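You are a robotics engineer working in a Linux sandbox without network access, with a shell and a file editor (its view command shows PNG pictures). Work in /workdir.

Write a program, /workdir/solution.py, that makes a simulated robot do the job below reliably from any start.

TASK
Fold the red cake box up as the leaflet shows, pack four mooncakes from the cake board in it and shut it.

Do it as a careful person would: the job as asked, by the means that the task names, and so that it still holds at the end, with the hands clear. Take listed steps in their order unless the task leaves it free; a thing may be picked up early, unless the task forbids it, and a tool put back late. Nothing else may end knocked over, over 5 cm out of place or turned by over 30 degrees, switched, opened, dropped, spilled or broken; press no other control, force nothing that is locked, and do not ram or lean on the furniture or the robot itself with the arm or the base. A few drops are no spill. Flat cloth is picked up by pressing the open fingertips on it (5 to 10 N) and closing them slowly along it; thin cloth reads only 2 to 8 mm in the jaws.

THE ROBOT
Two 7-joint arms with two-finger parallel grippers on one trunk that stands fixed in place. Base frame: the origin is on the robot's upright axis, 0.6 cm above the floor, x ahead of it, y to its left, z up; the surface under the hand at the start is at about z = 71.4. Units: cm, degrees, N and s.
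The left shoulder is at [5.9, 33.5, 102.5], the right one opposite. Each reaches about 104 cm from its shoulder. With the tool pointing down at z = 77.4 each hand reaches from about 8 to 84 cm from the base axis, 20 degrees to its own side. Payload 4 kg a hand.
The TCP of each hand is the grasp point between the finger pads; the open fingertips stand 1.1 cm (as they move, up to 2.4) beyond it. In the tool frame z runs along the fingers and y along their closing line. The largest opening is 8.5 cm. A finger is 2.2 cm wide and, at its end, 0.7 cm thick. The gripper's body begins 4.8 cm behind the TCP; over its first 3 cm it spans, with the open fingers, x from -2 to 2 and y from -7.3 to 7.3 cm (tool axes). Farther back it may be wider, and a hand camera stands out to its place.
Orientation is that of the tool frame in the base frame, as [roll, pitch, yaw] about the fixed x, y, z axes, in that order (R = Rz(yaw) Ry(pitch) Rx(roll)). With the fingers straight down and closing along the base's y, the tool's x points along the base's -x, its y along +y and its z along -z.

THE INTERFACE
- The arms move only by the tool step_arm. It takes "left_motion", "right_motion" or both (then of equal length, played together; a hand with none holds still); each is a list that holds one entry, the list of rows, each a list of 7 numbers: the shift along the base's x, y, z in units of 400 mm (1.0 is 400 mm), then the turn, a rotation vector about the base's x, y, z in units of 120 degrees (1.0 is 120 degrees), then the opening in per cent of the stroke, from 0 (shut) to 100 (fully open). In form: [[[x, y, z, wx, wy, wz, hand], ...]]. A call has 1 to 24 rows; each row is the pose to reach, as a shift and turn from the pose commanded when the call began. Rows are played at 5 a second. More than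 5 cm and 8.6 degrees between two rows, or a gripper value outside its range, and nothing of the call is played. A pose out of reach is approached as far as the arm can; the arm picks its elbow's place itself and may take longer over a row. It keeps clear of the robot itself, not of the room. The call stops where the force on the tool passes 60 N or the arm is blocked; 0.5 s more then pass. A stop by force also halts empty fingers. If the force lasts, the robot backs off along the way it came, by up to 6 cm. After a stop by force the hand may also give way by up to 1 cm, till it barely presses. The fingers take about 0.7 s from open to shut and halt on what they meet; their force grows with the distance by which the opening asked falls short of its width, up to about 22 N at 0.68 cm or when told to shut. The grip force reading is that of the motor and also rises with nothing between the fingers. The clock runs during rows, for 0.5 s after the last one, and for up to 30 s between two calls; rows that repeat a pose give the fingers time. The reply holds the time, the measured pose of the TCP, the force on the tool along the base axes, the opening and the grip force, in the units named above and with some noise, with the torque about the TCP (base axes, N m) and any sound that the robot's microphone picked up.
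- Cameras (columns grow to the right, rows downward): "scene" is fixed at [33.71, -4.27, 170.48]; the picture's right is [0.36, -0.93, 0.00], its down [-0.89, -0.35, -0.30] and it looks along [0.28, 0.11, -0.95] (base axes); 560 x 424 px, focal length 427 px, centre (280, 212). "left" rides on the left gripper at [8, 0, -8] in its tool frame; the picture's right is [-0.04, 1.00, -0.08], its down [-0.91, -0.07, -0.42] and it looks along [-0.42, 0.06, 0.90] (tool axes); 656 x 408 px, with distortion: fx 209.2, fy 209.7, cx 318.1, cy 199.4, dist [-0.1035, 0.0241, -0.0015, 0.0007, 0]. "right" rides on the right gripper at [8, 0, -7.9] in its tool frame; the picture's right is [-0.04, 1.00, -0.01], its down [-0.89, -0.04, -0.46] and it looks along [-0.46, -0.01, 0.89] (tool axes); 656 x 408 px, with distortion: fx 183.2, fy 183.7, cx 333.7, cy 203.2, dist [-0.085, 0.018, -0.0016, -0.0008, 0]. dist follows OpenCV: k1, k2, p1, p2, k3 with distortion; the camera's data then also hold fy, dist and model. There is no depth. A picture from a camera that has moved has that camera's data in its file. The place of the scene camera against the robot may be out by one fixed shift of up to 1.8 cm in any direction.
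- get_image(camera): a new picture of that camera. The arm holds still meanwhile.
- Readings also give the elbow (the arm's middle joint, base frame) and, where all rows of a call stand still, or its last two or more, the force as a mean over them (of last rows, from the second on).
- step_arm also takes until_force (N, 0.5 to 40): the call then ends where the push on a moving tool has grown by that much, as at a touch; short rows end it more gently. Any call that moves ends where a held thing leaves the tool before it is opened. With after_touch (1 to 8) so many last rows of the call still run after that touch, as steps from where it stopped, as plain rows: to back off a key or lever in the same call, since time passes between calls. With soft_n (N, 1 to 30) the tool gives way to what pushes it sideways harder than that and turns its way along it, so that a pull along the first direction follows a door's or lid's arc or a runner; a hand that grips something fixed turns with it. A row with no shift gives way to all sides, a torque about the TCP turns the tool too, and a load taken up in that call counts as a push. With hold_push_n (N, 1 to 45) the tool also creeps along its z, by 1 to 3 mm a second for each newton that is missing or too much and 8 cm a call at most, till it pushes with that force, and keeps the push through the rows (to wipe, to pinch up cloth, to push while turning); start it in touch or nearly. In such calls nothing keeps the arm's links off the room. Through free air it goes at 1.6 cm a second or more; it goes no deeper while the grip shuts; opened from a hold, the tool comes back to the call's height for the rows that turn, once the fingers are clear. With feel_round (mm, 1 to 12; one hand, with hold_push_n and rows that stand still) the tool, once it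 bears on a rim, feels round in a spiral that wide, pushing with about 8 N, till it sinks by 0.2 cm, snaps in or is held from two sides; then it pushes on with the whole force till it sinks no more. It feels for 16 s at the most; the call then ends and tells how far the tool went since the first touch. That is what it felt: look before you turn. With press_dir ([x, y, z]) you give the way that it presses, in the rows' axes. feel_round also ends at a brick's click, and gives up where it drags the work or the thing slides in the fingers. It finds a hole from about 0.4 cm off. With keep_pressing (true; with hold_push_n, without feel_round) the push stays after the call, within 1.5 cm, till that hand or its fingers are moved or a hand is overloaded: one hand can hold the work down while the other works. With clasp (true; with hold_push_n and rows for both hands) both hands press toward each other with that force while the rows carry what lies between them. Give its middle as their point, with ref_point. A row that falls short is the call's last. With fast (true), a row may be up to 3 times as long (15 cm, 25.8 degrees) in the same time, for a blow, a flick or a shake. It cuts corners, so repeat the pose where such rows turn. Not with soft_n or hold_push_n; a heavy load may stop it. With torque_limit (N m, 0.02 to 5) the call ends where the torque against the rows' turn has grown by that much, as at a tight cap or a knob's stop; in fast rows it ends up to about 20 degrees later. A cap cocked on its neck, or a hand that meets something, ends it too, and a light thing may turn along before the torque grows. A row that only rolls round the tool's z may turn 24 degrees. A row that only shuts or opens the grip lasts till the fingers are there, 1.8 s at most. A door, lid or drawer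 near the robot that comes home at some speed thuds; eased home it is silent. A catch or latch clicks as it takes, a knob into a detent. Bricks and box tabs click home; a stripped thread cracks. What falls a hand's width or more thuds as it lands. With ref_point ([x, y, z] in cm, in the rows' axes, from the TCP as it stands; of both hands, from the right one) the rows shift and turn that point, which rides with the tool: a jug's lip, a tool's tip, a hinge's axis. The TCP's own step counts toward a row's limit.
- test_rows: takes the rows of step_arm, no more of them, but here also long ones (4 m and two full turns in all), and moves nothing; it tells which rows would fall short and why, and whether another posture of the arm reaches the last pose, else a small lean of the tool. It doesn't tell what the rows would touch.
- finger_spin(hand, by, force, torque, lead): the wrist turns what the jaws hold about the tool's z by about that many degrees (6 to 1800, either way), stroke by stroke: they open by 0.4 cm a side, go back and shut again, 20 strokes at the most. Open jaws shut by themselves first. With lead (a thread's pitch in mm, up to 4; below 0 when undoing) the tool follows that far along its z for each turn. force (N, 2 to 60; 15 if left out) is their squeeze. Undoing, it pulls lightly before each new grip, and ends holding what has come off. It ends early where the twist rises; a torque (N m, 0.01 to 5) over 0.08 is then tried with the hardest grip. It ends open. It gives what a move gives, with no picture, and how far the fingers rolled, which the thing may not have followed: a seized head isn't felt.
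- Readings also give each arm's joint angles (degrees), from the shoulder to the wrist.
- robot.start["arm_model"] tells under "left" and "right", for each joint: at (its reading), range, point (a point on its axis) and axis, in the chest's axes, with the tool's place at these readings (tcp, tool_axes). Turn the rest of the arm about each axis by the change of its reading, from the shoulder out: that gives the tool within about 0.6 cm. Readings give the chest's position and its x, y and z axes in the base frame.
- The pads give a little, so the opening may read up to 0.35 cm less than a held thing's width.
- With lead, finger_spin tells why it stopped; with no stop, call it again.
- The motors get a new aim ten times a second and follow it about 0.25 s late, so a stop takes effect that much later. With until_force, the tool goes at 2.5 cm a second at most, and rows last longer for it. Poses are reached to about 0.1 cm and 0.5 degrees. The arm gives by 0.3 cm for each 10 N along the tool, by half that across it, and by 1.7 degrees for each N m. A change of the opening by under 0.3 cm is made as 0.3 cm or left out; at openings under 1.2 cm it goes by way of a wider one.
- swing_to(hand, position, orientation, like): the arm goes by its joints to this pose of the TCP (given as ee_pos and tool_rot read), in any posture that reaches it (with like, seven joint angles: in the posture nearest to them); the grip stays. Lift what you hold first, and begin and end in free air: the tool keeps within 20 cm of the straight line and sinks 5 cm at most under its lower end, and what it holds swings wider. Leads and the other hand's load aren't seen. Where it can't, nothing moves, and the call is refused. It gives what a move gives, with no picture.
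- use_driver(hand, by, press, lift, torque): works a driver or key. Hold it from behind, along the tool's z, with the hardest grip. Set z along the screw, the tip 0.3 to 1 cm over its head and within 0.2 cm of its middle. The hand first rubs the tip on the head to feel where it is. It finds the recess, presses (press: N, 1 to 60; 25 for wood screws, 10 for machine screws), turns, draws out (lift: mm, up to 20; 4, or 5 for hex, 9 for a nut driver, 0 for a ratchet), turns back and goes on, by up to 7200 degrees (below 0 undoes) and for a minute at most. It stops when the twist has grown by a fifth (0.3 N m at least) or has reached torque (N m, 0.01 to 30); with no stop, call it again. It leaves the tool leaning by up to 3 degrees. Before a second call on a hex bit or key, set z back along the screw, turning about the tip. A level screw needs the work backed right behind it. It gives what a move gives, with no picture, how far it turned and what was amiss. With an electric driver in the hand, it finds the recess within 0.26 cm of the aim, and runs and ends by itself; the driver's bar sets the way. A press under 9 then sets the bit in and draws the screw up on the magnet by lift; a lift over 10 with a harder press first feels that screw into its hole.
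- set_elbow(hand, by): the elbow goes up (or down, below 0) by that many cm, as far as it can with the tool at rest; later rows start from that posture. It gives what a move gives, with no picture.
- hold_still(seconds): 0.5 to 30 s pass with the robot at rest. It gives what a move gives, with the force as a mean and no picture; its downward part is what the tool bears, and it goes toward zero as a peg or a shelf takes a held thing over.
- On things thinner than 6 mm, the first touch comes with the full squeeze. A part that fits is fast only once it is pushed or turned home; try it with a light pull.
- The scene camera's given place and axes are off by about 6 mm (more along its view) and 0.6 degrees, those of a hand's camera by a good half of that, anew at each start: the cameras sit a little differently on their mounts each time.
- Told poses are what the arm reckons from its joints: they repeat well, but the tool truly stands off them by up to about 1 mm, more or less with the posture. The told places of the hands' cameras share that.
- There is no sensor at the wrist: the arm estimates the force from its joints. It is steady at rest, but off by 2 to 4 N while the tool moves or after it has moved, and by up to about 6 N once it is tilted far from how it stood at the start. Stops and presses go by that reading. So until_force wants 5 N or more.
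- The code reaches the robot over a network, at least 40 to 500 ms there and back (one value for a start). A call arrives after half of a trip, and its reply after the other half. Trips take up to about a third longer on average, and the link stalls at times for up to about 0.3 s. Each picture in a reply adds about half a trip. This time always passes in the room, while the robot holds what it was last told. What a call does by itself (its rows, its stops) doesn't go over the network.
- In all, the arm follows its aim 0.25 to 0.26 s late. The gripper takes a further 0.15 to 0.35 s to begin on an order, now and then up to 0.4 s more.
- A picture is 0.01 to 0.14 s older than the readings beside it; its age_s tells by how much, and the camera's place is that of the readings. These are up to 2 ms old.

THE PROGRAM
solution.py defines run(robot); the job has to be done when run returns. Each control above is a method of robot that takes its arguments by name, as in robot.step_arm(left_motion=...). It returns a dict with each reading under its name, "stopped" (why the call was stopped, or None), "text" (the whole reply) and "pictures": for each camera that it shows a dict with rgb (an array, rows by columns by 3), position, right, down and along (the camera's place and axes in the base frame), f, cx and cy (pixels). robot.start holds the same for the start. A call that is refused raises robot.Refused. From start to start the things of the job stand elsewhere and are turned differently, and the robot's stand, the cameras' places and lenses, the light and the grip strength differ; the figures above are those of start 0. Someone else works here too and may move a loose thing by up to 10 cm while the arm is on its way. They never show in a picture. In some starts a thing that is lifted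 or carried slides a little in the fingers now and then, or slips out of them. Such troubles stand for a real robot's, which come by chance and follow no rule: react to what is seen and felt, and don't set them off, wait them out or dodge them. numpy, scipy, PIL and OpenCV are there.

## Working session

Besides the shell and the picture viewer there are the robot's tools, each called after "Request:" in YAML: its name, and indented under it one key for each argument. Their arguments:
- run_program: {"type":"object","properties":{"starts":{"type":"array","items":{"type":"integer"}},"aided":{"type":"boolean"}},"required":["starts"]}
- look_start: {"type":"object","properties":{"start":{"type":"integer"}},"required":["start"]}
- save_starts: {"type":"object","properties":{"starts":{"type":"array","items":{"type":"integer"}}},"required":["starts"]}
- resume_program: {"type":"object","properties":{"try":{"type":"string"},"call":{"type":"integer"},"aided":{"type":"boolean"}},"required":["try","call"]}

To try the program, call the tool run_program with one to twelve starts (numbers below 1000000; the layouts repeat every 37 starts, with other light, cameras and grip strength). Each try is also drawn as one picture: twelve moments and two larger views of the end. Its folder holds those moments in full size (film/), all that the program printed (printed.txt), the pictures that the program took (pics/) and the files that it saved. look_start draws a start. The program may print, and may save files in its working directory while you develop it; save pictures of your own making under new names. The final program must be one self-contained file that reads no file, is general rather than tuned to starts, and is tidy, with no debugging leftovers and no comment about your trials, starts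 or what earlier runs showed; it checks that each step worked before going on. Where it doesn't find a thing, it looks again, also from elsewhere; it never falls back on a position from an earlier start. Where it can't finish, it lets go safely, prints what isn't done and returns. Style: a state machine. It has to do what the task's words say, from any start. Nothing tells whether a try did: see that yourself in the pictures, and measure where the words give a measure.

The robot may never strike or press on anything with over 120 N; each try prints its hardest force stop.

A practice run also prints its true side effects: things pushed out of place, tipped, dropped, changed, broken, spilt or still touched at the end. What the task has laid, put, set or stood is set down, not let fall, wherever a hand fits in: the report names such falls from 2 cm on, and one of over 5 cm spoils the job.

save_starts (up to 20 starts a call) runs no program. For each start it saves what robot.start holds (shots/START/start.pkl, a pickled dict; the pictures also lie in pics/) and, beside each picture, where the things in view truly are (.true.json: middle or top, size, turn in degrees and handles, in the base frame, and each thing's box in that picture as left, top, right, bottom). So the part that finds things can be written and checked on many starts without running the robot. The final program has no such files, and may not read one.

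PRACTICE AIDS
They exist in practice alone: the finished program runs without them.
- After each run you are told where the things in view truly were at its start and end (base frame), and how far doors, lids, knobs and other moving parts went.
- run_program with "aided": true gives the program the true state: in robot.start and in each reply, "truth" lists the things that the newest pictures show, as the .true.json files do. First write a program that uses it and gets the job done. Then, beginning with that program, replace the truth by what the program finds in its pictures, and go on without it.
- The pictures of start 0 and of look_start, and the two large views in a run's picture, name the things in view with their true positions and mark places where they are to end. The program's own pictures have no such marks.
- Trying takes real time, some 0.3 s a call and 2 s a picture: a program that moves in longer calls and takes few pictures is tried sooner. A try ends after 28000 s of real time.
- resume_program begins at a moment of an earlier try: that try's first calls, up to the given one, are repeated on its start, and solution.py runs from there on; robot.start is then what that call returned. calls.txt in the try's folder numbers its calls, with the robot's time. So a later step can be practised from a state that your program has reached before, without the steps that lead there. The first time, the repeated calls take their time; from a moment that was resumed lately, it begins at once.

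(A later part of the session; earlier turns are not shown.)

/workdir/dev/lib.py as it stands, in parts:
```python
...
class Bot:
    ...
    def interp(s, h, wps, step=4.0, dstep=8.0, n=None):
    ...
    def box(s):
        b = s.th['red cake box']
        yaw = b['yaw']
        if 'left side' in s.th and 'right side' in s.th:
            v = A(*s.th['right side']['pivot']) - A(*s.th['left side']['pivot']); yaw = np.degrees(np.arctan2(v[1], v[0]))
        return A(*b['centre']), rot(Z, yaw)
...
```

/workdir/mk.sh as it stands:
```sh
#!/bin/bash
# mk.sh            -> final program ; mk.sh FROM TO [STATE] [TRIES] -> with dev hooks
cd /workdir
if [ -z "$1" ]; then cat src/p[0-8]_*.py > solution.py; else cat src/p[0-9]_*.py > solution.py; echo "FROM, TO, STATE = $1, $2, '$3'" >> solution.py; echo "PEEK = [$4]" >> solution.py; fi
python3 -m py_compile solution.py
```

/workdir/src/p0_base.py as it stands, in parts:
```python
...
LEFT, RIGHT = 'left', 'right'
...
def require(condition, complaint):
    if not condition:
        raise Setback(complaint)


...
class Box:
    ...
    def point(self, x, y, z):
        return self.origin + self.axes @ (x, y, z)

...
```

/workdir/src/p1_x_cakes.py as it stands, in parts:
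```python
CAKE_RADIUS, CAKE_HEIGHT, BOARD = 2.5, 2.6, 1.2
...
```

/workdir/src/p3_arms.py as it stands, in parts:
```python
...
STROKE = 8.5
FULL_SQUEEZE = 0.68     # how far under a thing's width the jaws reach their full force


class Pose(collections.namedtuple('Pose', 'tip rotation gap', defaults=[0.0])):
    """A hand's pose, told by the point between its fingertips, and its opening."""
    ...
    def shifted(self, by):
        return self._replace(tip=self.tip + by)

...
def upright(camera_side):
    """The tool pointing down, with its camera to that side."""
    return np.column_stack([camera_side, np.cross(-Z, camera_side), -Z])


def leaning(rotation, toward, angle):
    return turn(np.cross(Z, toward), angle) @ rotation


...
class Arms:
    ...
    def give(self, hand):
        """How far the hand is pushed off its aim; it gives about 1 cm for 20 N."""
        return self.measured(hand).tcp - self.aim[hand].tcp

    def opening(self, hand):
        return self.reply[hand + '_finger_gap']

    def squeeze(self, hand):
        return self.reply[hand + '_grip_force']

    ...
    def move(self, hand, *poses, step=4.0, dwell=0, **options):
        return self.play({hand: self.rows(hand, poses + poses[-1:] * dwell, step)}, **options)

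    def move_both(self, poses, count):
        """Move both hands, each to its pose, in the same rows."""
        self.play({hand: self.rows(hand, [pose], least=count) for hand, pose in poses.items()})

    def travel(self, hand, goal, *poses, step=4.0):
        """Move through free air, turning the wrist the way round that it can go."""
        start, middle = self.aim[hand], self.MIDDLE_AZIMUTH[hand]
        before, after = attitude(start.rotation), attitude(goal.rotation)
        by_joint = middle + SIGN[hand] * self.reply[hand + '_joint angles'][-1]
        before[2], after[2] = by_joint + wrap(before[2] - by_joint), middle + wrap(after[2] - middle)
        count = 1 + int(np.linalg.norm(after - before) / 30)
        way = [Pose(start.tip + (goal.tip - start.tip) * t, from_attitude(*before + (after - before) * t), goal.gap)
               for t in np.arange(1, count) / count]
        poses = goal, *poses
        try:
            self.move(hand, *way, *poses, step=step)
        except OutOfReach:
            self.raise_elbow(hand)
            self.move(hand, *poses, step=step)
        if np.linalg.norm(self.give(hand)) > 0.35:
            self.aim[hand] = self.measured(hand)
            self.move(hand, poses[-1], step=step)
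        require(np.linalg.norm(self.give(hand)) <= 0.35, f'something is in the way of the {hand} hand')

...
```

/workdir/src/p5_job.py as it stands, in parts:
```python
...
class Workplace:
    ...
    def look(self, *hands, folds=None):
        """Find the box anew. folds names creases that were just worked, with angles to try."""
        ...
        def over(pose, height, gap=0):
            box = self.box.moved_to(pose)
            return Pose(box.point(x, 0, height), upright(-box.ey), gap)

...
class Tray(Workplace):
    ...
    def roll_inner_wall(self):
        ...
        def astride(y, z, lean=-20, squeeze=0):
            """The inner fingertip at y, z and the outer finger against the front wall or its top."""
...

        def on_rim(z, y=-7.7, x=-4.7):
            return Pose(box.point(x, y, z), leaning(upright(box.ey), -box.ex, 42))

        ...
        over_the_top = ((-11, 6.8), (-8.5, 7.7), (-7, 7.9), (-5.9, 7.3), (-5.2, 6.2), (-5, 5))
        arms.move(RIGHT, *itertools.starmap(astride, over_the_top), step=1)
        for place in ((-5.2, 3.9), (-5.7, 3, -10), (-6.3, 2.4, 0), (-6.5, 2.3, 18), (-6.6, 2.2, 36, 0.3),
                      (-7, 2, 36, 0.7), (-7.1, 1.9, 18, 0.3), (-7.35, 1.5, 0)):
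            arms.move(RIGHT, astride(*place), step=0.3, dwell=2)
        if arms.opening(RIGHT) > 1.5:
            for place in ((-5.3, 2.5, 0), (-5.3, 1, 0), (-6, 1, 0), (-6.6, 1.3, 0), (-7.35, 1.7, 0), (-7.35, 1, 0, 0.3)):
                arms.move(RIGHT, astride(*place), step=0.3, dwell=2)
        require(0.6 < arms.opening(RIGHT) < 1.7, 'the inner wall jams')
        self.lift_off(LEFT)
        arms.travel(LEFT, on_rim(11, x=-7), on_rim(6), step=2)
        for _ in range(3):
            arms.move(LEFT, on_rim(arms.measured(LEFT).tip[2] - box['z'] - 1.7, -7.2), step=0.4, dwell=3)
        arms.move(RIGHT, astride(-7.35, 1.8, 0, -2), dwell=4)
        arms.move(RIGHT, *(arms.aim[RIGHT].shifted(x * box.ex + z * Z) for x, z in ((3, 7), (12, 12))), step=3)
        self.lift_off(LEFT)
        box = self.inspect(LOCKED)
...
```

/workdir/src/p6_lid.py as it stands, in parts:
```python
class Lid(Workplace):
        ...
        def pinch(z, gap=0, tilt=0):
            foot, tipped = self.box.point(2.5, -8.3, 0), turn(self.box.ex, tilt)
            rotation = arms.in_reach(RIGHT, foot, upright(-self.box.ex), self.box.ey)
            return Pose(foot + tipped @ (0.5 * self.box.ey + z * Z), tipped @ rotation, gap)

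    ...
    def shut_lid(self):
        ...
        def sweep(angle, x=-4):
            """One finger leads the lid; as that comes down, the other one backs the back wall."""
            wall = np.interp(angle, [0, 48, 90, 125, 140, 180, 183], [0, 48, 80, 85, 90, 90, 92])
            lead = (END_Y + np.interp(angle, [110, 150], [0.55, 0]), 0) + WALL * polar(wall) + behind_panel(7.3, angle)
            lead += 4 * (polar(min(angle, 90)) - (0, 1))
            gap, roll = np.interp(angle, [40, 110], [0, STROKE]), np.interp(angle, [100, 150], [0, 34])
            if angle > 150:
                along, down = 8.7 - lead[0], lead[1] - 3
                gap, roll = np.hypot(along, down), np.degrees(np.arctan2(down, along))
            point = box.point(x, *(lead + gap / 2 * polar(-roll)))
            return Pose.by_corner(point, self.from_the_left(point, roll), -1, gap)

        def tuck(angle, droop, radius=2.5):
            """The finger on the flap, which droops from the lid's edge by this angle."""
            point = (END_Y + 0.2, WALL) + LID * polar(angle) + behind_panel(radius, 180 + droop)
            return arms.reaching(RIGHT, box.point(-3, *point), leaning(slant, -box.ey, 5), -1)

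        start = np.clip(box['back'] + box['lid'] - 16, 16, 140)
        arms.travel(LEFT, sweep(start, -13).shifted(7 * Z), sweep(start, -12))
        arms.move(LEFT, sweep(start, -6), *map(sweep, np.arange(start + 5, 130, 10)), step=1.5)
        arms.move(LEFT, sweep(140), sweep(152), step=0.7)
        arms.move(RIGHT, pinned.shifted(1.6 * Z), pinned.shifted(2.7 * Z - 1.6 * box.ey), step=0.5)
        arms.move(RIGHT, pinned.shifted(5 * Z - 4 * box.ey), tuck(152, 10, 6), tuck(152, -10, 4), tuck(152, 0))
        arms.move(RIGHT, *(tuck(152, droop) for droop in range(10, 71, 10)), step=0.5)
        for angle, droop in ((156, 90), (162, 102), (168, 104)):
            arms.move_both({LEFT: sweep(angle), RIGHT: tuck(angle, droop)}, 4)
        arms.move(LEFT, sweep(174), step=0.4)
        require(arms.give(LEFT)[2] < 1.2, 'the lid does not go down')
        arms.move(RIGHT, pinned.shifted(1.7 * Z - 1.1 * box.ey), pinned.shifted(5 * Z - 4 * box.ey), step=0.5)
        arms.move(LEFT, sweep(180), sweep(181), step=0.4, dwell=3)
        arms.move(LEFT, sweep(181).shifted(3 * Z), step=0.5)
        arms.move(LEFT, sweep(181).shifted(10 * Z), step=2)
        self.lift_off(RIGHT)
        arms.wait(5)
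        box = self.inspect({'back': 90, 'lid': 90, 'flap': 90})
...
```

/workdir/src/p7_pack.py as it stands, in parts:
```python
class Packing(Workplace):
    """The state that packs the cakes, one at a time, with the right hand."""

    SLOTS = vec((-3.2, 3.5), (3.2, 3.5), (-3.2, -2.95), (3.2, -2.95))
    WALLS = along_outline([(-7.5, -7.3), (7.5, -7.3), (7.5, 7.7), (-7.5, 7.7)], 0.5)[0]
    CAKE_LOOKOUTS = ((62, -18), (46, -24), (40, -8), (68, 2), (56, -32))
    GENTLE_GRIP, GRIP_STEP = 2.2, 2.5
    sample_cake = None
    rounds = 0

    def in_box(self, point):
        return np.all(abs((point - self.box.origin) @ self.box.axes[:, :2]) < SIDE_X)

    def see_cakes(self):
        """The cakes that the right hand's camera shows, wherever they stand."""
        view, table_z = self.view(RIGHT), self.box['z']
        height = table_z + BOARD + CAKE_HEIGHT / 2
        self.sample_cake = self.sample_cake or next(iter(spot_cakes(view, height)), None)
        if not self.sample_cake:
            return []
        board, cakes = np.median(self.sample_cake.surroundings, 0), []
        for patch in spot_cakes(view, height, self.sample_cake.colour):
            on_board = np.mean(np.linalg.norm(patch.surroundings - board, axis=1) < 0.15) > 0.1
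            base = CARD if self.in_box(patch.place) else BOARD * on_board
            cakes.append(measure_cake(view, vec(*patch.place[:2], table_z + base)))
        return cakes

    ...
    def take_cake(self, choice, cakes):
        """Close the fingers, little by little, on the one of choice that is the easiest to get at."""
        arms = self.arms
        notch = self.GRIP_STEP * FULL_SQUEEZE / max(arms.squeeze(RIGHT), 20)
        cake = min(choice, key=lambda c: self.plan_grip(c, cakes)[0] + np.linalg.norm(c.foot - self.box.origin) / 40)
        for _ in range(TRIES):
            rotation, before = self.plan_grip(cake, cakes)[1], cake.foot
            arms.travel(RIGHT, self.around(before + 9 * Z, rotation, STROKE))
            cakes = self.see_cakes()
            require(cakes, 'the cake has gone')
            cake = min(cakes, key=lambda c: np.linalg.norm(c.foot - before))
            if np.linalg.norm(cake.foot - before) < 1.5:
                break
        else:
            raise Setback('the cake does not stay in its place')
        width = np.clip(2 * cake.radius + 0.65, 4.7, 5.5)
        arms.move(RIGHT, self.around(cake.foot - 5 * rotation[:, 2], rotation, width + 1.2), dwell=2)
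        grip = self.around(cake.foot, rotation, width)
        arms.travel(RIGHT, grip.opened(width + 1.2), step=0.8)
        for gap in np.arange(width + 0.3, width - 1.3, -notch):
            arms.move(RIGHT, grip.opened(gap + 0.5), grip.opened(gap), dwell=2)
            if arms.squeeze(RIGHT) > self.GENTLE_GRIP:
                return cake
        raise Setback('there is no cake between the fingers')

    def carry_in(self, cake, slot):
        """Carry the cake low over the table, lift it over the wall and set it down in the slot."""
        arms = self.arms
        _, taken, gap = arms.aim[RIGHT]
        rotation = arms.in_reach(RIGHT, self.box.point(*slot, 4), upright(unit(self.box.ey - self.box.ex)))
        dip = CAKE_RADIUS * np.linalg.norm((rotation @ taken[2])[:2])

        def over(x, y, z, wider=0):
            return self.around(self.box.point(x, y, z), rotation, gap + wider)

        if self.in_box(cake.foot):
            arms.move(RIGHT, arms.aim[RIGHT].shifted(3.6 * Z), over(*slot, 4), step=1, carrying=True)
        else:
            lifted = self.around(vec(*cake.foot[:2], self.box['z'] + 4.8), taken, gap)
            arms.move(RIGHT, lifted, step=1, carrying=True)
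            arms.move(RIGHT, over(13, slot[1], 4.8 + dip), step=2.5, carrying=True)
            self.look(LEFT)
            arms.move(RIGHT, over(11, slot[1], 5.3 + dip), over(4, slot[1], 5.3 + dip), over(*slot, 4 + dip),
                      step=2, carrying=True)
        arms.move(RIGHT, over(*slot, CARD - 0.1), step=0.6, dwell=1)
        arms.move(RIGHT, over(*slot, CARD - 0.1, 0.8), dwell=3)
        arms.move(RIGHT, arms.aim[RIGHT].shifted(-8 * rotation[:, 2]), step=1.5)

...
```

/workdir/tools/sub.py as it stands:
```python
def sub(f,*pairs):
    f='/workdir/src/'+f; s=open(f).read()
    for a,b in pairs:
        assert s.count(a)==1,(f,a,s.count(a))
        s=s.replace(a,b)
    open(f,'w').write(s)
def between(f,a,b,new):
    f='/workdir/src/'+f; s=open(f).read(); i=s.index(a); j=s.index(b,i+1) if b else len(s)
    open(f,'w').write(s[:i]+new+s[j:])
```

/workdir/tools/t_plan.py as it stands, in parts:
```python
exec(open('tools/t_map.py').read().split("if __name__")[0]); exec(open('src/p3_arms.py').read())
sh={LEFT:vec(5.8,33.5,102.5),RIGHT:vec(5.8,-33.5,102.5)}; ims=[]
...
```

```bash
cd /workdir && cat > /tmp/e.py <<'E'
exec(open('/workdir/tools/sub.py').read())
sub('p7_pack.py',
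("    GENTLE_GRIP, GRIP_STEP = 2.2, 2.5\n","    GENTLE_GRIP, NOTCH = 2.2, 0.06\n"),
("        notch = self.GRIP_STEP * FULL_SQUEEZE / max(arms.squeeze(RIGHT), 20)\n",""),
("width - 1.3, -notch)","width - 1.3, -self.NOTCH)"),
('''        """The cakes that the right hand's camera shows, wherever they stand."""
''','''        """The cakes that the right hand's camera shows, wherever they stand.

        One that is not clearly on the board gets a height that suits both board and table.
        """
'''),
("< 0.15) > 0.1\n","< 0.15) > 0.45\n"),
("else BOARD * on_board","else BOARD if on_board else 0.6 * BOARD"),
("""            arms.move(RIGHT, over(11, slot[1], 5.3 + dip), over(4, slot[1], 5.3 + dip), over(*slot, 4 + dip),
                      step=2, carrying=True)
""","""            before = self.look(LEFT).origin
            high = 5.3 + dip + before[2] + BOARD - cake.foot[2]
            arms.move(RIGHT, over(11, slot[1], high), over(4, slot[1], high), over(*slot, high - 1),
                      step=2, carrying=True)
            require(np.linalg.norm(self.look(LEFT).origin - before) < 1.5, 'the box has been moved')
"""),
("""carrying=True)
            self.look(LEFT)
""","""carrying=True)
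"""))
sub('p3_arms.py',("FULL_SQUEEZE = 0.68     # how far under a thing's width the jaws reach their full force\n",""),
("        if np.linalg.norm(self.give(hand)) > 0.35:","        if np.linalg.norm(self.give(hand)) > 0.18:"))
between('p5_job.py',"        def on_rim(z","        require(0.6 < arms.opening(RIGHT) < 1.7",'''        def pinch(*places):
            for place in places:
                arms.move(RIGHT, astride(*place), step=0.3, dwell=2)

        def on_rim(z, y=-7.7, x=-4.7):
            return Pose(box.point(x, y, z), leaning(upright(box.ey), -box.ex, 42))

        arms.travel(RIGHT, astride(-14.5, 14).shifted(12 * box.ex), astride(-14.5, 11))
        arms.move(RIGHT, astride(-14.5, 6), step=1.5)
        over_the_top = ((-11, 6.8), (-8.5, 7.7), (-7, 7.9), (-5.9, 7.3), (-5.2, 6.2), (-5, 5))
        arms.move(RIGHT, *itertools.starmap(astride, over_the_top), step=1)
        pinch((-5.2, 3.9), (-5.7, 3, -10), (-6.3, 2.4, 0), (-6.5, 2.3, 18), (-6.6, 2.2, 36, 0.3),
              (-7, 2, 36, 0.7), (-7.1, 1.9, 18, 0.3), (-7.35, 1.5, 0))
        if arms.opening(RIGHT) > 1.5 or box['front'] > 80:
            # The tabs have run aground short of their slots: take the wall lower down and lift it.
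            pinch((-5.3, 2.5, 0), (-5.3, 1, 0), (-6, 1, 0), (-6.6, 1.3, 0), (-7.35, 1.7, 0), (-7.35, 1.9, 0, 0.9))
''')
sub('p6_lid.py',
("""            gap, roll = np.interp(angle, [40, 110], [0, STROKE]), np.interp(angle, [100, 150], [0, 34])
""","""            gap = np.interp(angle, [40, 110], [0, STROKE])
            roll = np.interp(angle, [100, 120, 150], [35, 55, 34] if box['lid'] > 25 else [0, 14, 34])
"""),
('''        def tuck(angle, droop, radius=2.5):
            """The finger on the flap, which droops from the lid's edge by this angle."""
''','''        def tuck(angle, droop, radius):
            """The finger's side against the flap, which droops from the lid's edge by this angle."""
'''),
("""        arms.move(LEFT, sweep(140), sweep(152), step=0.7)
""","""        arms.move(LEFT, sweep(140), sweep(152), step=0.7)
        require(arms.give(LEFT)[2] < 1.2, 'the wings do not go in')
"""),
("""tuck(152, 10, 6), tuck(152, -10, 4), tuck(152, 0))
        arms.move(RIGHT, *(tuck(152, droop) for droop in range(10, 71, 10)), step=0.5)
        for angle, droop in ((156, 90), (162, 102), (168, 104)):
            arms.move_both({LEFT: sweep(angle), RIGHT: tuck(angle, droop)}, 4)
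""","""tuck(152, 15, 6), tuck(152, 20, 4.4))
        arms.move(RIGHT, *(tuck(152, droop, 4.2) for droop in range(30, 71, 10)), step=0.5)
        for angle, *flap in ((156, 88, 3.8), (162, 100, 3.2), (168, 104, 2.5)):
            arms.move_both({LEFT: sweep(angle), RIGHT: tuck(angle, *flap)}, 4)
"""))
E
python3 /tmp/e.py && ./mk.sh 0 20
```

```text
(no output)
```

Request:
run_program:
  starts: [2,0,3,4,5,7,10,11,12,25,29,35]
  aided: true

```text
start 2: the program ran to its end; ended at 913 s after 497 calls; force stops 0; side effects: none; picture: runs/062_start2/film.png
truly, at the start (base frame, cm): red cake box middle [50.6, 17.8, 72.5], turned -81.0 degrees; mooncake middle [62.1, -9.0, 74.9], turned -99.0 degrees; red cake box inside top [50.7, 17.9, 72.6], turned -81.0 degrees; mooncake middle [54.9, -10.9, 74.9], turned -44.0 degrees; mooncake middle [66.7, -15.9, 74.9], turned -87.0 degrees; mooncake middle [60.3, -18.2, 74.9], turned -10.0 degrees; red cake box left side middle [49.0, 27.5, 72.5], turned to 0.0 degrees (shut 90.0, open 0.0); red cake box back wall middle [60.7, 19.5, 72.5], turned to -0.0 degrees (shut 90.0, open 0.0); red cake box front wall middle [40.4, 16.2, 72.5], turned to -0.0 degrees (shut 90.0, open 0.0); red cake box left back ear middle [59.1, 29.2, 72.5], turned to 0.0 degrees (shut 90.0, open 0.0); red cake box right side middle [52.1, 8.2, 72.5], turned to 0.0 degrees (shut 90.0, open 0.0); red cake box left front ear middle [38.6, 25.8, 72.5], turned to -0.0 degrees (shut 90.0, open 0.0); red cake box wall top middle [37.9, 15.8, 72.5], turned to -0.0 degrees (shut 90.0, open 0.0); red cake box inner wall middle [35.5, 15.4, 72.5], turned to 0.0 degrees (shut 90.0, open 0.0); cake board middle [60.1, -13.5, 72.9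], turned -56.0 degrees; red cake box right back ear middle [62.3, 9.8, 72.5], turned to 0.0 degrees (shut 90.0, open 0.0)
truly, at the end (base frame, cm): red cake box middle [46.2, 11.1, 72.5], turned -86.0 degrees; red cake box inside top [46.4, 11.1, 72.6], turned -86.0 degrees; red cake box left lid wing middle [46.1, 18.2, 75.2], turned to 92.1 degrees (shut 90.0, open 0.0); red cake box right lid wing middle [47.1, 4.0, 75.2], turned to 92.2 degrees (shut 90.0, open 0.0); red cake box left side middle [45.7, 18.7, 74.7], turned to 89.8 degrees (shut 90.0, open 0.0); red cake box right side middle [46.7, 3.4, 74.7], turned to 89.1 degrees (shut 90.0, open 0.0); red cake box right front ear middle [38.7, 5.6, 74.7], turned to 89.5 degrees (shut 90.0, open 0.0); cake board middle [60.1, -13.5, 72.9], turned -56.0 degrees; red cake box lid middle [46.9, 11.1, 76.9], turned to 92.3 degrees (shut 90.0, open 0.0); red cake box wall top middle [38.4, 10.5, 76.8], turned to 89.3 degrees (shut 90.0, open 0.0); red cake box lid flap middle [39.2, 10.6, 75.3], turned to 87.0 degrees (shut 90.0, open 0.0); red cake box inner wall middle [38.8, 10.5, 74.7], turned to 89.7 degrees (shut 90.0, open 0.0); red cake box front wall middle [38.0, 10.5, 74.7], turned to 89.3 degrees (shut 90.0, open 0.0); red cake box back wall middle [54.5, 11.6, 74.7], turned to 87.0 degrees (shut 90.0, open 0.0)
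truly, parts that move: red cake box left side turns from 90 (shut) to 0 (open) degrees: 0 at the start, 0 to 155.1 on the way, 89.8 at the end; red cake box back wall turns from 90 (shut) to 0 (open) degrees: -0 at the start, -0 to 90.6 on the way, 87 at the end; red cake box front wall turns from 90 (shut) to 0 (open) degrees: -0 at the start, -0.1 to 90.7 on the way, 89.3 at the end; red cake box left back ear turns from 90 (shut) to 0 (open) degrees: 0 at the start, -60.3 to 159.5 on the way, 89.3 at the end; red cake box right side turns from 90 (shut) to 0 (open) degrees: 0 at the start, 0 to 154 on the way, 89.1 at the end; red cake box left front ear turns from 90 (shut) to 0 (open) degrees: -0 at the start, -60.4 to 162 on the way, 89.5 at the end; red cake box wall top turns from 90 (shut) to 0 (open) degrees: -0 at the start, -0 to 93.8 on the way, 89.3 at the end; red cake box inner wall turns from 90 (shut) to 0 (open) degrees: 0 at the start, 0 to 133.4 on the way, 89.7 at the end

start 0: the program ran to its end; ended at 922 s after 493 calls; force stops 0; side effects: none; picture: runs/062_start0/film.png
truly, at the start (base frame, cm): red cake box middle [52.4, 16.9, 71.5], turned -54.0 degrees; mooncake middle [59.0, -17.3, 73.9], turned -100.0 degrees; red cake box inside top [52.5, 17.1, 71.7], turned -54.0 degrees; mooncake middle [55.5, -10.9, 73.9], turned 81.0 degrees; mooncake middle [64.3, -9.5, 73.9], turned 150.0 degrees; mooncake middle [59.3, -4.7, 73.9], turned 117.0 degrees; red cake box left side middle [46.6, 24.9, 71.5], turned to 0.0 degrees (shut 90.0, open 0.0); cake board middle [60.3, -9.6, 72.0], turned 130.0 degrees; red cake box back wall middle [60.7, 23.0, 71.5], turned to -0.0 degrees (shut 90.0, open 0.0); red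 cake box front wall middle [44.0, 10.9, 71.5], turned to -0.0 degrees (shut 90.0, open 0.0); red cake box left back ear middle [54.9, 30.9, 71.5], turned to 0.0 degrees (shut 90.0, open 0.0); red cake box left front ear middle [38.1, 18.6, 71.5], turned to -0.0 degrees (shut 90.0, open 0.0); red cake box right side middle [58.2, 9.0, 71.5], turned to 0.0 degrees (shut 90.0, open 0.0); red cake box wall top middle [42.0, 9.4, 71.5], turned to -0.0 degrees (shut 90.0, open 0.0); red cake box inner wall middle [40.0, 7.9, 71.5], turned to 0.0 degrees (shut 90.0, open 0.0); red cake box right back ear middle [66.4, 15.1, 71.5], turned to 0.0 degrees (shut 90.0, open 0.0)
truly, at the end (base frame, cm): red cake box middle [46.0, 12.0, 71.5], turned -77.0 degrees; red cake box inside top [46.2, 12.1, 71.7], turned -77.0 degrees; red cake box left lid wing middle [44.7, 19.0, 74.1], turned to 92.7 degrees (shut 90.0, open 0.0); red cake box left side middle [44.3, 19.5, 73.7], turned to 89.7 degrees (shut 90.0, open 0.0); red cake box right side middle [47.8, 4.6, 73.7], turned to 89.1 degrees (shut 90.0, open 0.0); red cake box right lid wing middle [47.9, 5.1, 74.1], turned to 91.8 degrees (shut 90.0, open 0.0); cake board middle [60.3, -9.6, 72.0], turned 130.0 degrees; red cake box wall top middle [38.4, 10.3, 75.9], turned to 85.9 degrees (shut 90.0, open 0.0); red cake box lid middle [46.6, 12.2, 75.8], turned to 91.5 degrees (shut 90.0, open 0.0); red cake box lid flap middle [39.1, 10.4, 74.0], turned to 88.5 degrees (shut 90.0, open 0.0); red cake box inner wall middle [38.7, 10.3, 73.8], turned to 93.1 degrees (shut 90.0, open 0.0); red cake box front wall middle [38.0, 10.2, 73.7], turned to 89.3 degrees (shut 90.0, open 0.0); red cake box back wall middle [54.0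, 13.9, 73.7], turned to 89.1 degrees (shut 90.0, open 0.0)
truly, parts that move: red cake box left side turns from 90 (shut) to 0 (open) degrees: 0 at the start, 0 to 150.2 on the way, 89.7 at the end; red cake box back wall turns from 90 (shut) to 0 (open) degrees: -0 at the start, -0.4 to 90.6 on the way, 89.1 at the end; red cake box front wall turns from 90 (shut) to 0 (open) degrees: -0 at the start, -0 to 90.7 on the way, 89.3 at the end; red cake box left back ear turns from 90 (shut) to 0 (open) degrees: 0 at the start, -42.6 to 160.2 on the way, 89.5 at the end; red cake box left front ear turns from 90 (shut) to 0 (open) degrees: -0 at the start, -42.6 to 157.7 on the way, 89.5 at the end; red cake box right side turns from 90 (shut) to 0 (open) degrees: 0 at the start, 0 to 152.9 on the way, 89.1 at the end; red cake box wall top turns from 90 (shut) to 0 (open) degrees: -0 at the start, -0 to 89.7 on the way, 85.9 at the end; red cake box inner wall turns from 90 (shut) to 0 (open) degrees: 0 at the start, 0 to 133.6 on the way, 93.1 at the end

start 3: the program ran to its end; ended at 928 s after 479 calls; force stops 0; side effects: none; picture: runs/062_start3/film.png
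truly, at the start (base frame, cm): red cake box middle [48.3, 9.9, 71.8], turned -78.0 degrees; mooncake middle [59.0, -23.4, 74.0], turned 123.0 degrees; red cake box inside top [48.4, 10.0, 71.9], turned -78.0 degrees; mooncake middle [64.5, -17.4, 74.0], turned -84.0 degrees; mooncake middle [56.7, -10.2, 74.0], turned 100.0 degrees; mooncake middle [55.2, -17.3, 74.0], turned 57.0 degrees; red cake box left back ear middle [56.2, 21.6, 71.8], turned to 0.0 degrees (shut 90.0, open 0.0); red cake box left lid wing middle [66.4, 22.8, 71.8], turned to 0.0 degrees (shut 90.0, open 0.0); red cake box back wall middle [58.3, 12.1, 71.8], turned to -0.0 degrees (shut 90.0, open 0.0); red cake box left side middle [46.2, 19.5, 71.8], turned to 0.0 degrees (shut 90.0, open 0.0); red cake box lid middle [67.9, 14.1, 71.8], turned to 0.0 degrees (shut 90.0, open 0.0); red cake box lid flap middle [77.1, 16.1, 71.8], turned to 0.0 degrees (shut 90.0, open 0.0); cake board middle [59.6, -17.2, 72.2], turned 54.0 degrees; red cake box right back ear middle [60.3, 2.5, 71.8], turned to 0.0 degrees (shut 90.0, open 0.0); red cake box right lid wing middle [70.1, 5.5, 71.8], turned to 0.0 degrees (shut 90.0, open 0.0); red cake box left front ear middle [35.9, 17.3, 71.8], turned to -0.0 degrees (shut 90.0, open 0.0)
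truly, at the end (base frame, cm): red cake box middle [45.8, 9.1, 71.8], turned -89.0 degrees; red cake box inside top [46.0, 9.1, 71.9], turned -89.0 degrees; red cake box left lid wing middle [46.1, 16.3, 74.4], turned to 92.4 degrees (shut 90.0, open 0.0); red cake box left side middle [45.7, 16.8, 73.9], turned to 90.8 degrees (shut 90.0, open 0.0); red cake box right lid wing middle [46.3, 2.1, 74.5], turned to 95.2 degrees (shut 90.0, open 0.0); red cake box right side middle [45.9, 1.5, 73.9], turned to 91.4 degrees (shut 90.0, open 0.0); cake board middle [59.6, -17.2, 72.2], turned 54.0 degrees; red cake box lid middle [46.5, 9.1, 76.1], turned to 92.8 degrees (shut 90.0, open 0.0); red cake box wall top middle [37.9, 9.0, 76.1], turned to 86.4 degrees (shut 90.0, open 0.0); red cake box lid flap middle [38.8, 9.0, 74.4], turned to 86.6 degrees (shut 90.0, open 0.0); red cake box inner wall middle [38.3, 9.0, 74.0], turned to 92.7 degrees (shut 90.0, open 0.0); red cake box front wall middle [37.6, 9.0, 73.9], turned to 89.3 degrees (shut 90.0, open 0.0); red cake box back wall middle [54.1, 9.2, 73.9], turned to 87.0 degrees (shut 90.0, open 0.0)
truly, parts that move: red cake box left back ear turns from 90 (shut) to 0 (open) degrees: 0 at the start, -67.8 to 158.3 on the way, 89.4 at the end; red cake box left lid wing turns from 90 (shut) to 0 (open) degrees: 0 at the start, 0 to 160 on the way, 92.4 at the end; red cake box back wall turns from 90 (shut) to 0 (open) degrees: -0 at the start, -0.4 to 90.6 on the way, 87 at the end; red cake box left side turns from 90 (shut) to 0 (open) degrees: 0 at the start, 0 to 157.4 on the way, 90.8 at the end; red cake box lid turns from 90 (shut) to 0 (open) degrees: 0 at the start, -1.2 to 92.8 on the way, 92.8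 at the end; red cake box lid flap turns from 90 (shut) to 0 (open) degrees: 0 at the start, 0 to 111.4 on the way, 86.6 at the end; red cake box right back ear turns from 90 (shut) to 0 (open) degrees: 0 at the start, -53.6 to 159.1 on the way, 89.4 at the end; red cake box right lid wing turns from 90 (shut) to 0 (open) degrees: 0 at the start, 0 to 160.6 on the way, 95.2 at the end

start 4: the program ran to its end; ended at 959 s after 488 calls; force stops 0; side effects: none; picture: runs/062_start4/film.png
truly, at the start (base frame, cm): red cake box middle [43.1, 14.8, 73.1], turned -49.0 degrees; mooncake middle [54.6, -25.5, 75.5], turned -68.0 degrees; red cake box inside top [43.2, 14.9, 73.2], turned -49.0 degrees; mooncake middle [48.9, -31.7, 75.5], turned -96.0 degrees; mooncake middle [47.5, -15.8, 75.5], turned -77.0 degrees; mooncake middle [41.9, -21.3, 75.5], turned -8.0 degrees; red cake box right side middle [49.5, 7.4, 73.1], turned to 0.0 degrees (shut 90.0, open 0.0); red cake box right back ear middle [57.3, 14.2, 73.1], turned to 0.0 degrees (shut 90.0, open 0.0); cake board middle [49.1, -23.5, 73.5], turned -44.0 degrees; red cake box back wall middle [50.9, 21.6, 73.1], turned to -0.0 degrees (shut 90.0, open 0.0); red cake box right front ear middle [41.6, 0.5, 73.1], turned to -0.0 degrees (shut 90.0, open 0.0); red cake box right lid wing middle [64.3, 21.6, 73.1], turned to 0.0 degrees (shut 90.0, open 0.0); red cake box front wall middle [35.3, 8.0, 73.1], turned to -0.0 degrees (shut 90.0, open 0.0); red cake box lid middle [58.3, 28.0, 73.1], turned to 0.0 degrees (shut 90.0, open 0.0); red cake box wall top middle [33.4, 6.4, 73.1], turned to -0.0 degrees (shut 90.0, open 0.0); red cake box left side middle [36.6, 22.2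, 73.1], turned to 0.0 degrees (shut 90.0, open 0.0)
truly, at the end (base frame, cm): red cake box middle [46.5, 7.4, 73.1], turned -87.0 degrees; red cake box inside top [46.7, 7.5, 73.2], turned -87.0 degrees; red cake box right lid wing middle [47.3, 0.4, 75.7], turned to 92.7 degrees (shut 90.0, open 0.0); red cake box right side middle [46.9, -0.1, 75.2], turned to 91.8 degrees (shut 90.0, open 0.0); red cake box left lid wing middle [46.5, 14.6, 75.7], turned to 92.9 degrees (shut 90.0, open 0.0); red cake box left side middle [46.0, 15.1, 75.2], turned to 90.2 degrees (shut 90.0, open 0.0); cake board middle [49.1, -23.5, 73.5], turned -44.0 degrees; red cake box lid middle [47.2, 7.5, 77.3], turned to 93.1 degrees (shut 90.0, open 0.0); red cake box wall top middle [38.6, 7.0, 77.4], turned to 91.0 degrees (shut 90.0, open 0.0); red cake box lid flap middle [39.5, 7.0, 75.6], turned to 86.3 degrees (shut 90.0, open 0.0); red cake box inner wall middle [39.0, 7.0, 75.2], turned to 88.0 degrees (shut 90.0, open 0.0); red cake box front wall middle [38.3, 6.9, 75.2], turned to 89.3 degrees (shut 90.0, open 0.0); red cake box back wall middle [54.7, 7.9, 75.2], turned to 87.1 degrees (shut 90.0, open 0.0)
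truly, parts that move: red cake box right side turns from 90 (shut) to 0 (open) degrees: 0 at the start, 0 to 153.6 on the way, 91.8 at the end; red cake box right back ear turns from 90 (shut) to 0 (open) degrees: 0 at the start, -55.4 to 158.4 on the way, 89.4 at the end; red cake box back wall turns from 90 (shut) to 0 (open) degrees: -0 at the start, -0.6 to 90.6 on the way, 87.1 at the end; red cake box right front ear turns from 90 (shut) to 0 (open) degrees: -0 at the start, -55.5 to 157.6 on the way, 89.6 at the end; red cake box right lid wing turns from 90 (shut) to 0 (open) degrees: 0 at the start, 0 to 159.7 on the way, 92.7 at the end; red cake box front wall turns from 90 (shut) to 0 (open) degrees: -0 at the start, -0 to 90.7 on the way, 89.3 at the end; red cake box lid turns from 90 (shut) to 0 (open) degrees: 0 at the start, -0.8 to 93.1 on the way, 93.1 at the end; red cake box wall top turns from 90 (shut) to 0 (open) degrees: -0 at the start, -0 to 94.8 on the way, 91 at the end

start 5: the program ran to its end; ended at 162 s after 82 calls; force stops 0; side effects: none; picture: runs/062_start5/film.png
truly, at the start (base frame, cm): red cake box middle [62.0, 16.6, 72.6], turned 2.0 degrees; mooncake middle [84.2, -11.4, 74.9], turned -139.0 degrees; red cake box inside top [62.0, 16.8, 72.7], turned 2.0 degrees; mooncake middle [69.5, -12.0, 74.9], turned -147.0 degrees; mooncake middle [72.9, -6.4, 74.9], turned -3.0 degrees; mooncake middle [79.1, -16.6, 74.9], turned 152.0 degrees; red cake box left back ear middle [51.8, 26.5, 72.6], turned to 0.0 degrees (shut 90.0, open 0.0); red cake box left side middle [52.2, 16.2, 72.6], turned to 0.0 degrees (shut 90.0, open 0.0); red cake box left lid wing middle [52.4, 36.7, 72.6], turned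 to 0.0 degrees (shut 90.0, open 0.0); red cake box back wall middle [61.6, 26.9, 72.6], turned to -0.0 degrees (shut 90.0, open 0.0); red cake box lid middle [61.2, 36.7, 72.6], turned to 0.0 degrees (shut 90.0, open 0.0); red cake box left front ear middle [52.6, 5.7, 72.6], turned to -0.0 degrees (shut 90.0, open 0.0); red cake box right back ear middle [71.4, 27.2, 72.6], turned to 0.0 degrees (shut 90.0, open 0.0); red cake box front wall middle [62.4, 6.3, 72.6], turned to -0.0 degrees (shut 90.0, open 0.0); red cake box lid flap middle [60.9, 46.0, 72.6], turned to 0.0 degrees (shut 90.0, open 0.0); red cake box right lid wing middle [70.0, 37.3, 72.6], turned to 0.0 degrees (shut 90.0, open 0.0)
truly, at the end (base frame, cm): red cake box middle [61.4, 16.6, 72.6], turned 2.0 degrees; mooncake middle [84.2, -11.4, 74.9], turned -139.0 degrees; red cake box inside top [61.4, 16.8, 72.7], turned 2.0 degrees; mooncake middle [69.5, -12.0, 74.9], turned -147.0 degrees; mooncake middle [72.9, -6.4, 74.9], turned -3.0 degrees; mooncake middle [79.1, -16.6, 74.9], turned 152.0 degrees; red cake box right side middle [71.2, 16.9, 72.6], turned to 0.1 degrees (shut 90.0, open 0.0); red cake box right back ear middle [70.8, 27.2, 72.6], turned to 0.0 degrees (shut 90.0, open 0.0); red cake box right front ear middle [71.5, 6.4, 72.6], turned to 0.0 degrees (shut 90.0, open 0.0); red cake box back wall middle [61.0, 26.9, 72.6], turned to -0.0 degrees (shut 90.0, open 0.0); red cake box front wall middle [61.7, 6.3, 72.6], turned to 0.1 degrees (shut 90.0, open 0.0); red cake box wall top middle [61.8, 3.8, 72.6], turned to -0.0 degrees (shut 90.0, open 0.0); red cake box inner wall middle [61.9, 1.3, 72.6], turned to -0.0 degrees (shut 90.0, open 0.0); red cake box left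 side middle [51.6, 16.2, 72.6], turned to 0.0 degrees (shut 90.0, open 0.0); red cake box right lid wing middle [69.5, 37.3, 72.6], turned to 0.0 degrees (shut 90.0, open 0.0); red cake box left back ear middle [51.2, 26.5, 72.6], turned to 0.0 degrees (shut 90.0, open 0.0)
truly, parts that move: red cake box left back ear turns from 90 (shut) to 0 (open) degrees: 0 at the start, 0 to 0 on the way, 0 at the end; red cake box left side turns from 90 (shut) to 0 (open) degrees: 0 at the start, 0 to 0 on the way, 0 at the end; red cake box left lid wing turns from 90 (shut) to 0 (open) degrees: 0 at the start, 0 to 0 on the way, 0 at the end; red cake box back wall turns from 90 (shut) to 0 (open) degrees: -0 at the start, -0 to -0 on the way, -0 at the end; red cake box lid turns from 90 (shut) to 0 (open) degrees: 0 at the start, 0 to 0 on the way, 0 at the end; red cake box left front ear turns from 90 (shut) to 0 (open) degrees: -0 at the start, -0 to -0 on the way, 0 at the end; red cake box right back ear turns from 90 (shut) to 0 (open) degrees: 0 at the start, 0 to 0 on the way, 0 at the end; red cake box front wall turns from 90 (shut) to 0 (open) degrees: -0 at the start, -0 to 0.1 on the way, 0.1 at the end

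start 7: the program ran to its end; ended at 959 s after 507 calls; force stops 0; side effects: none; picture: runs/062_start7/film.png
truly, at the start (base frame, cm): red cake box middle [48.9, 19.5, 72.7], turned -5.0 degrees; mooncake middle [52.8, -11.1, 75.1], turned 100.0 degrees; red cake box inside top [48.9, 19.7, 72.9], turned -5.0 degrees; mooncake middle [60.9, -19.3, 75.1], turned -23.0 degrees; mooncake middle [63.9, -12.2, 75.1], turned 154.0 degrees; mooncake middle [58.8, -7.9, 75.1], turned 157.0 degrees; cake board middle [60.0, -11.8, 73.2], turned 144.0 degrees; red cake box right side middle [58.7, 18.6, 72.7], turned to 0.0 degrees (shut 90.0, open 0.0); red cake box back wall middle [49.9, 29.8, 72.7], turned to -0.0 degrees (shut 90.0, open 0.0); red cake box left side middle [39.2, 20.4, 72.7], turned to 0.0 degrees (shut 90.0, open 0.0); red cake box front wall middle [48.0, 9.2, 72.7], turned to -0.0 degrees (shut 90.0, open 0.0); red cake box right back ear middle [59.6, 28.8, 72.7], turned to 0.0 degrees (shut 90.0, open 0.0); red cake box wall top middle [47.7, 6.7, 72.7], turned to -0.0 degrees (shut 90.0, open 0.0); red cake box left back ear middle [40.1, 30.6, 72.7], turned to 0.0 degrees (shut 90.0, open 0.0); red cake box right front ear middle [57.7, 8.1, 72.7], turned to -0.0 degrees (shut 90.0, open 0.0); red cake box left front ear middle [38.2, 9.9, 72.7], turned to -0.0 degrees (shut 90.0, open 0.0)
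truly, at the end (base frame, cm): red cake box inside top [46.2, 13.2, 72.9], turned -79.0 degrees; red cake box left lid wing middle [45.1, 20.2, 75.3], turned to 92.7 degrees (shut 90.0, open 0.0); red cake box left side middle [44.6, 20.6, 74.9], turned to 90.3 degrees (shut 90.0, open 0.0); red cake box right side middle [47.4, 5.6, 74.9], turned to 90.6 degrees (shut 90.0, open 0.0); red cake box right lid wing middle [47.8, 6.1, 75.3], turned to 90.4 degrees (shut 90.0, open 0.0); cake board middle [60.0, -11.7, 73.2], turned 144.0 degrees; red cake box wall top middle [38.3, 11.7, 77.0], turned to 91.4 degrees (shut 90.0, open 0.0); red cake box lid middle [46.7, 13.3, 76.9], turned to 93.7 degrees (shut 90.0, open 0.0); red cake box lid flap middle [39.1, 11.8, 75.1], turned to 85.8 degrees (shut 90.0, open 0.0); red cake box inner wall middle [38.7, 11.8, 74.9], turned to 87.7 degrees (shut 90.0, open 0.0); red cake box front wall middle [38.0, 11.6, 74.9], turned to 89.3 degrees (shut 90.0, open 0.0); red cake box back wall middle [54.1, 14.6, 74.9], turned to 87.1 degrees (shut 90.0, open 0.0)
truly, parts that move: red cake box right side turns from 90 (shut) to 0 (open) degrees: 0 at the start, 0 to 153.7 on the way, 90.6 at the end; red cake box back wall turns from 90 (shut) to 0 (open) degrees: -0 at the start, -0.7 to 90.6 on the way, 87.1 at the end; red cake box left side turns from 90 (shut) to 0 (open) degrees: 0 at the start, 0 to 156.1 on the way, 90.3 at the end; red cake box front wall turns from 90 (shut) to 0 (open) degrees: -0 at the start, -0 to 91.5 on the way, 89.3 at the end; red cake box right back ear turns from 90 (shut) to 0 (open) degrees: 0 at the start, -55.6 to 158.9 on the way, 89.5 at the end; red cake box wall top turns from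 90 (shut) to 0 (open) degrees: -0 at the start, -0 to 95 on the way, 91.4 at the end; red cake box left back ear turns from 90 (shut) to 0 (open) degrees: 0 at the start, -63.8 to 159.8 on the way, 89.4 at the end; red cake box right front ear turns from 90 (shut) to 0 (open) degrees: -0 at the start, -55.6 to 158.8 on the way, 89.6 at the end

start 10: the program ran to its end; ended at 868 s after 448 calls; force stops 0; side effects: none; picture: runs/062_start10/film.png
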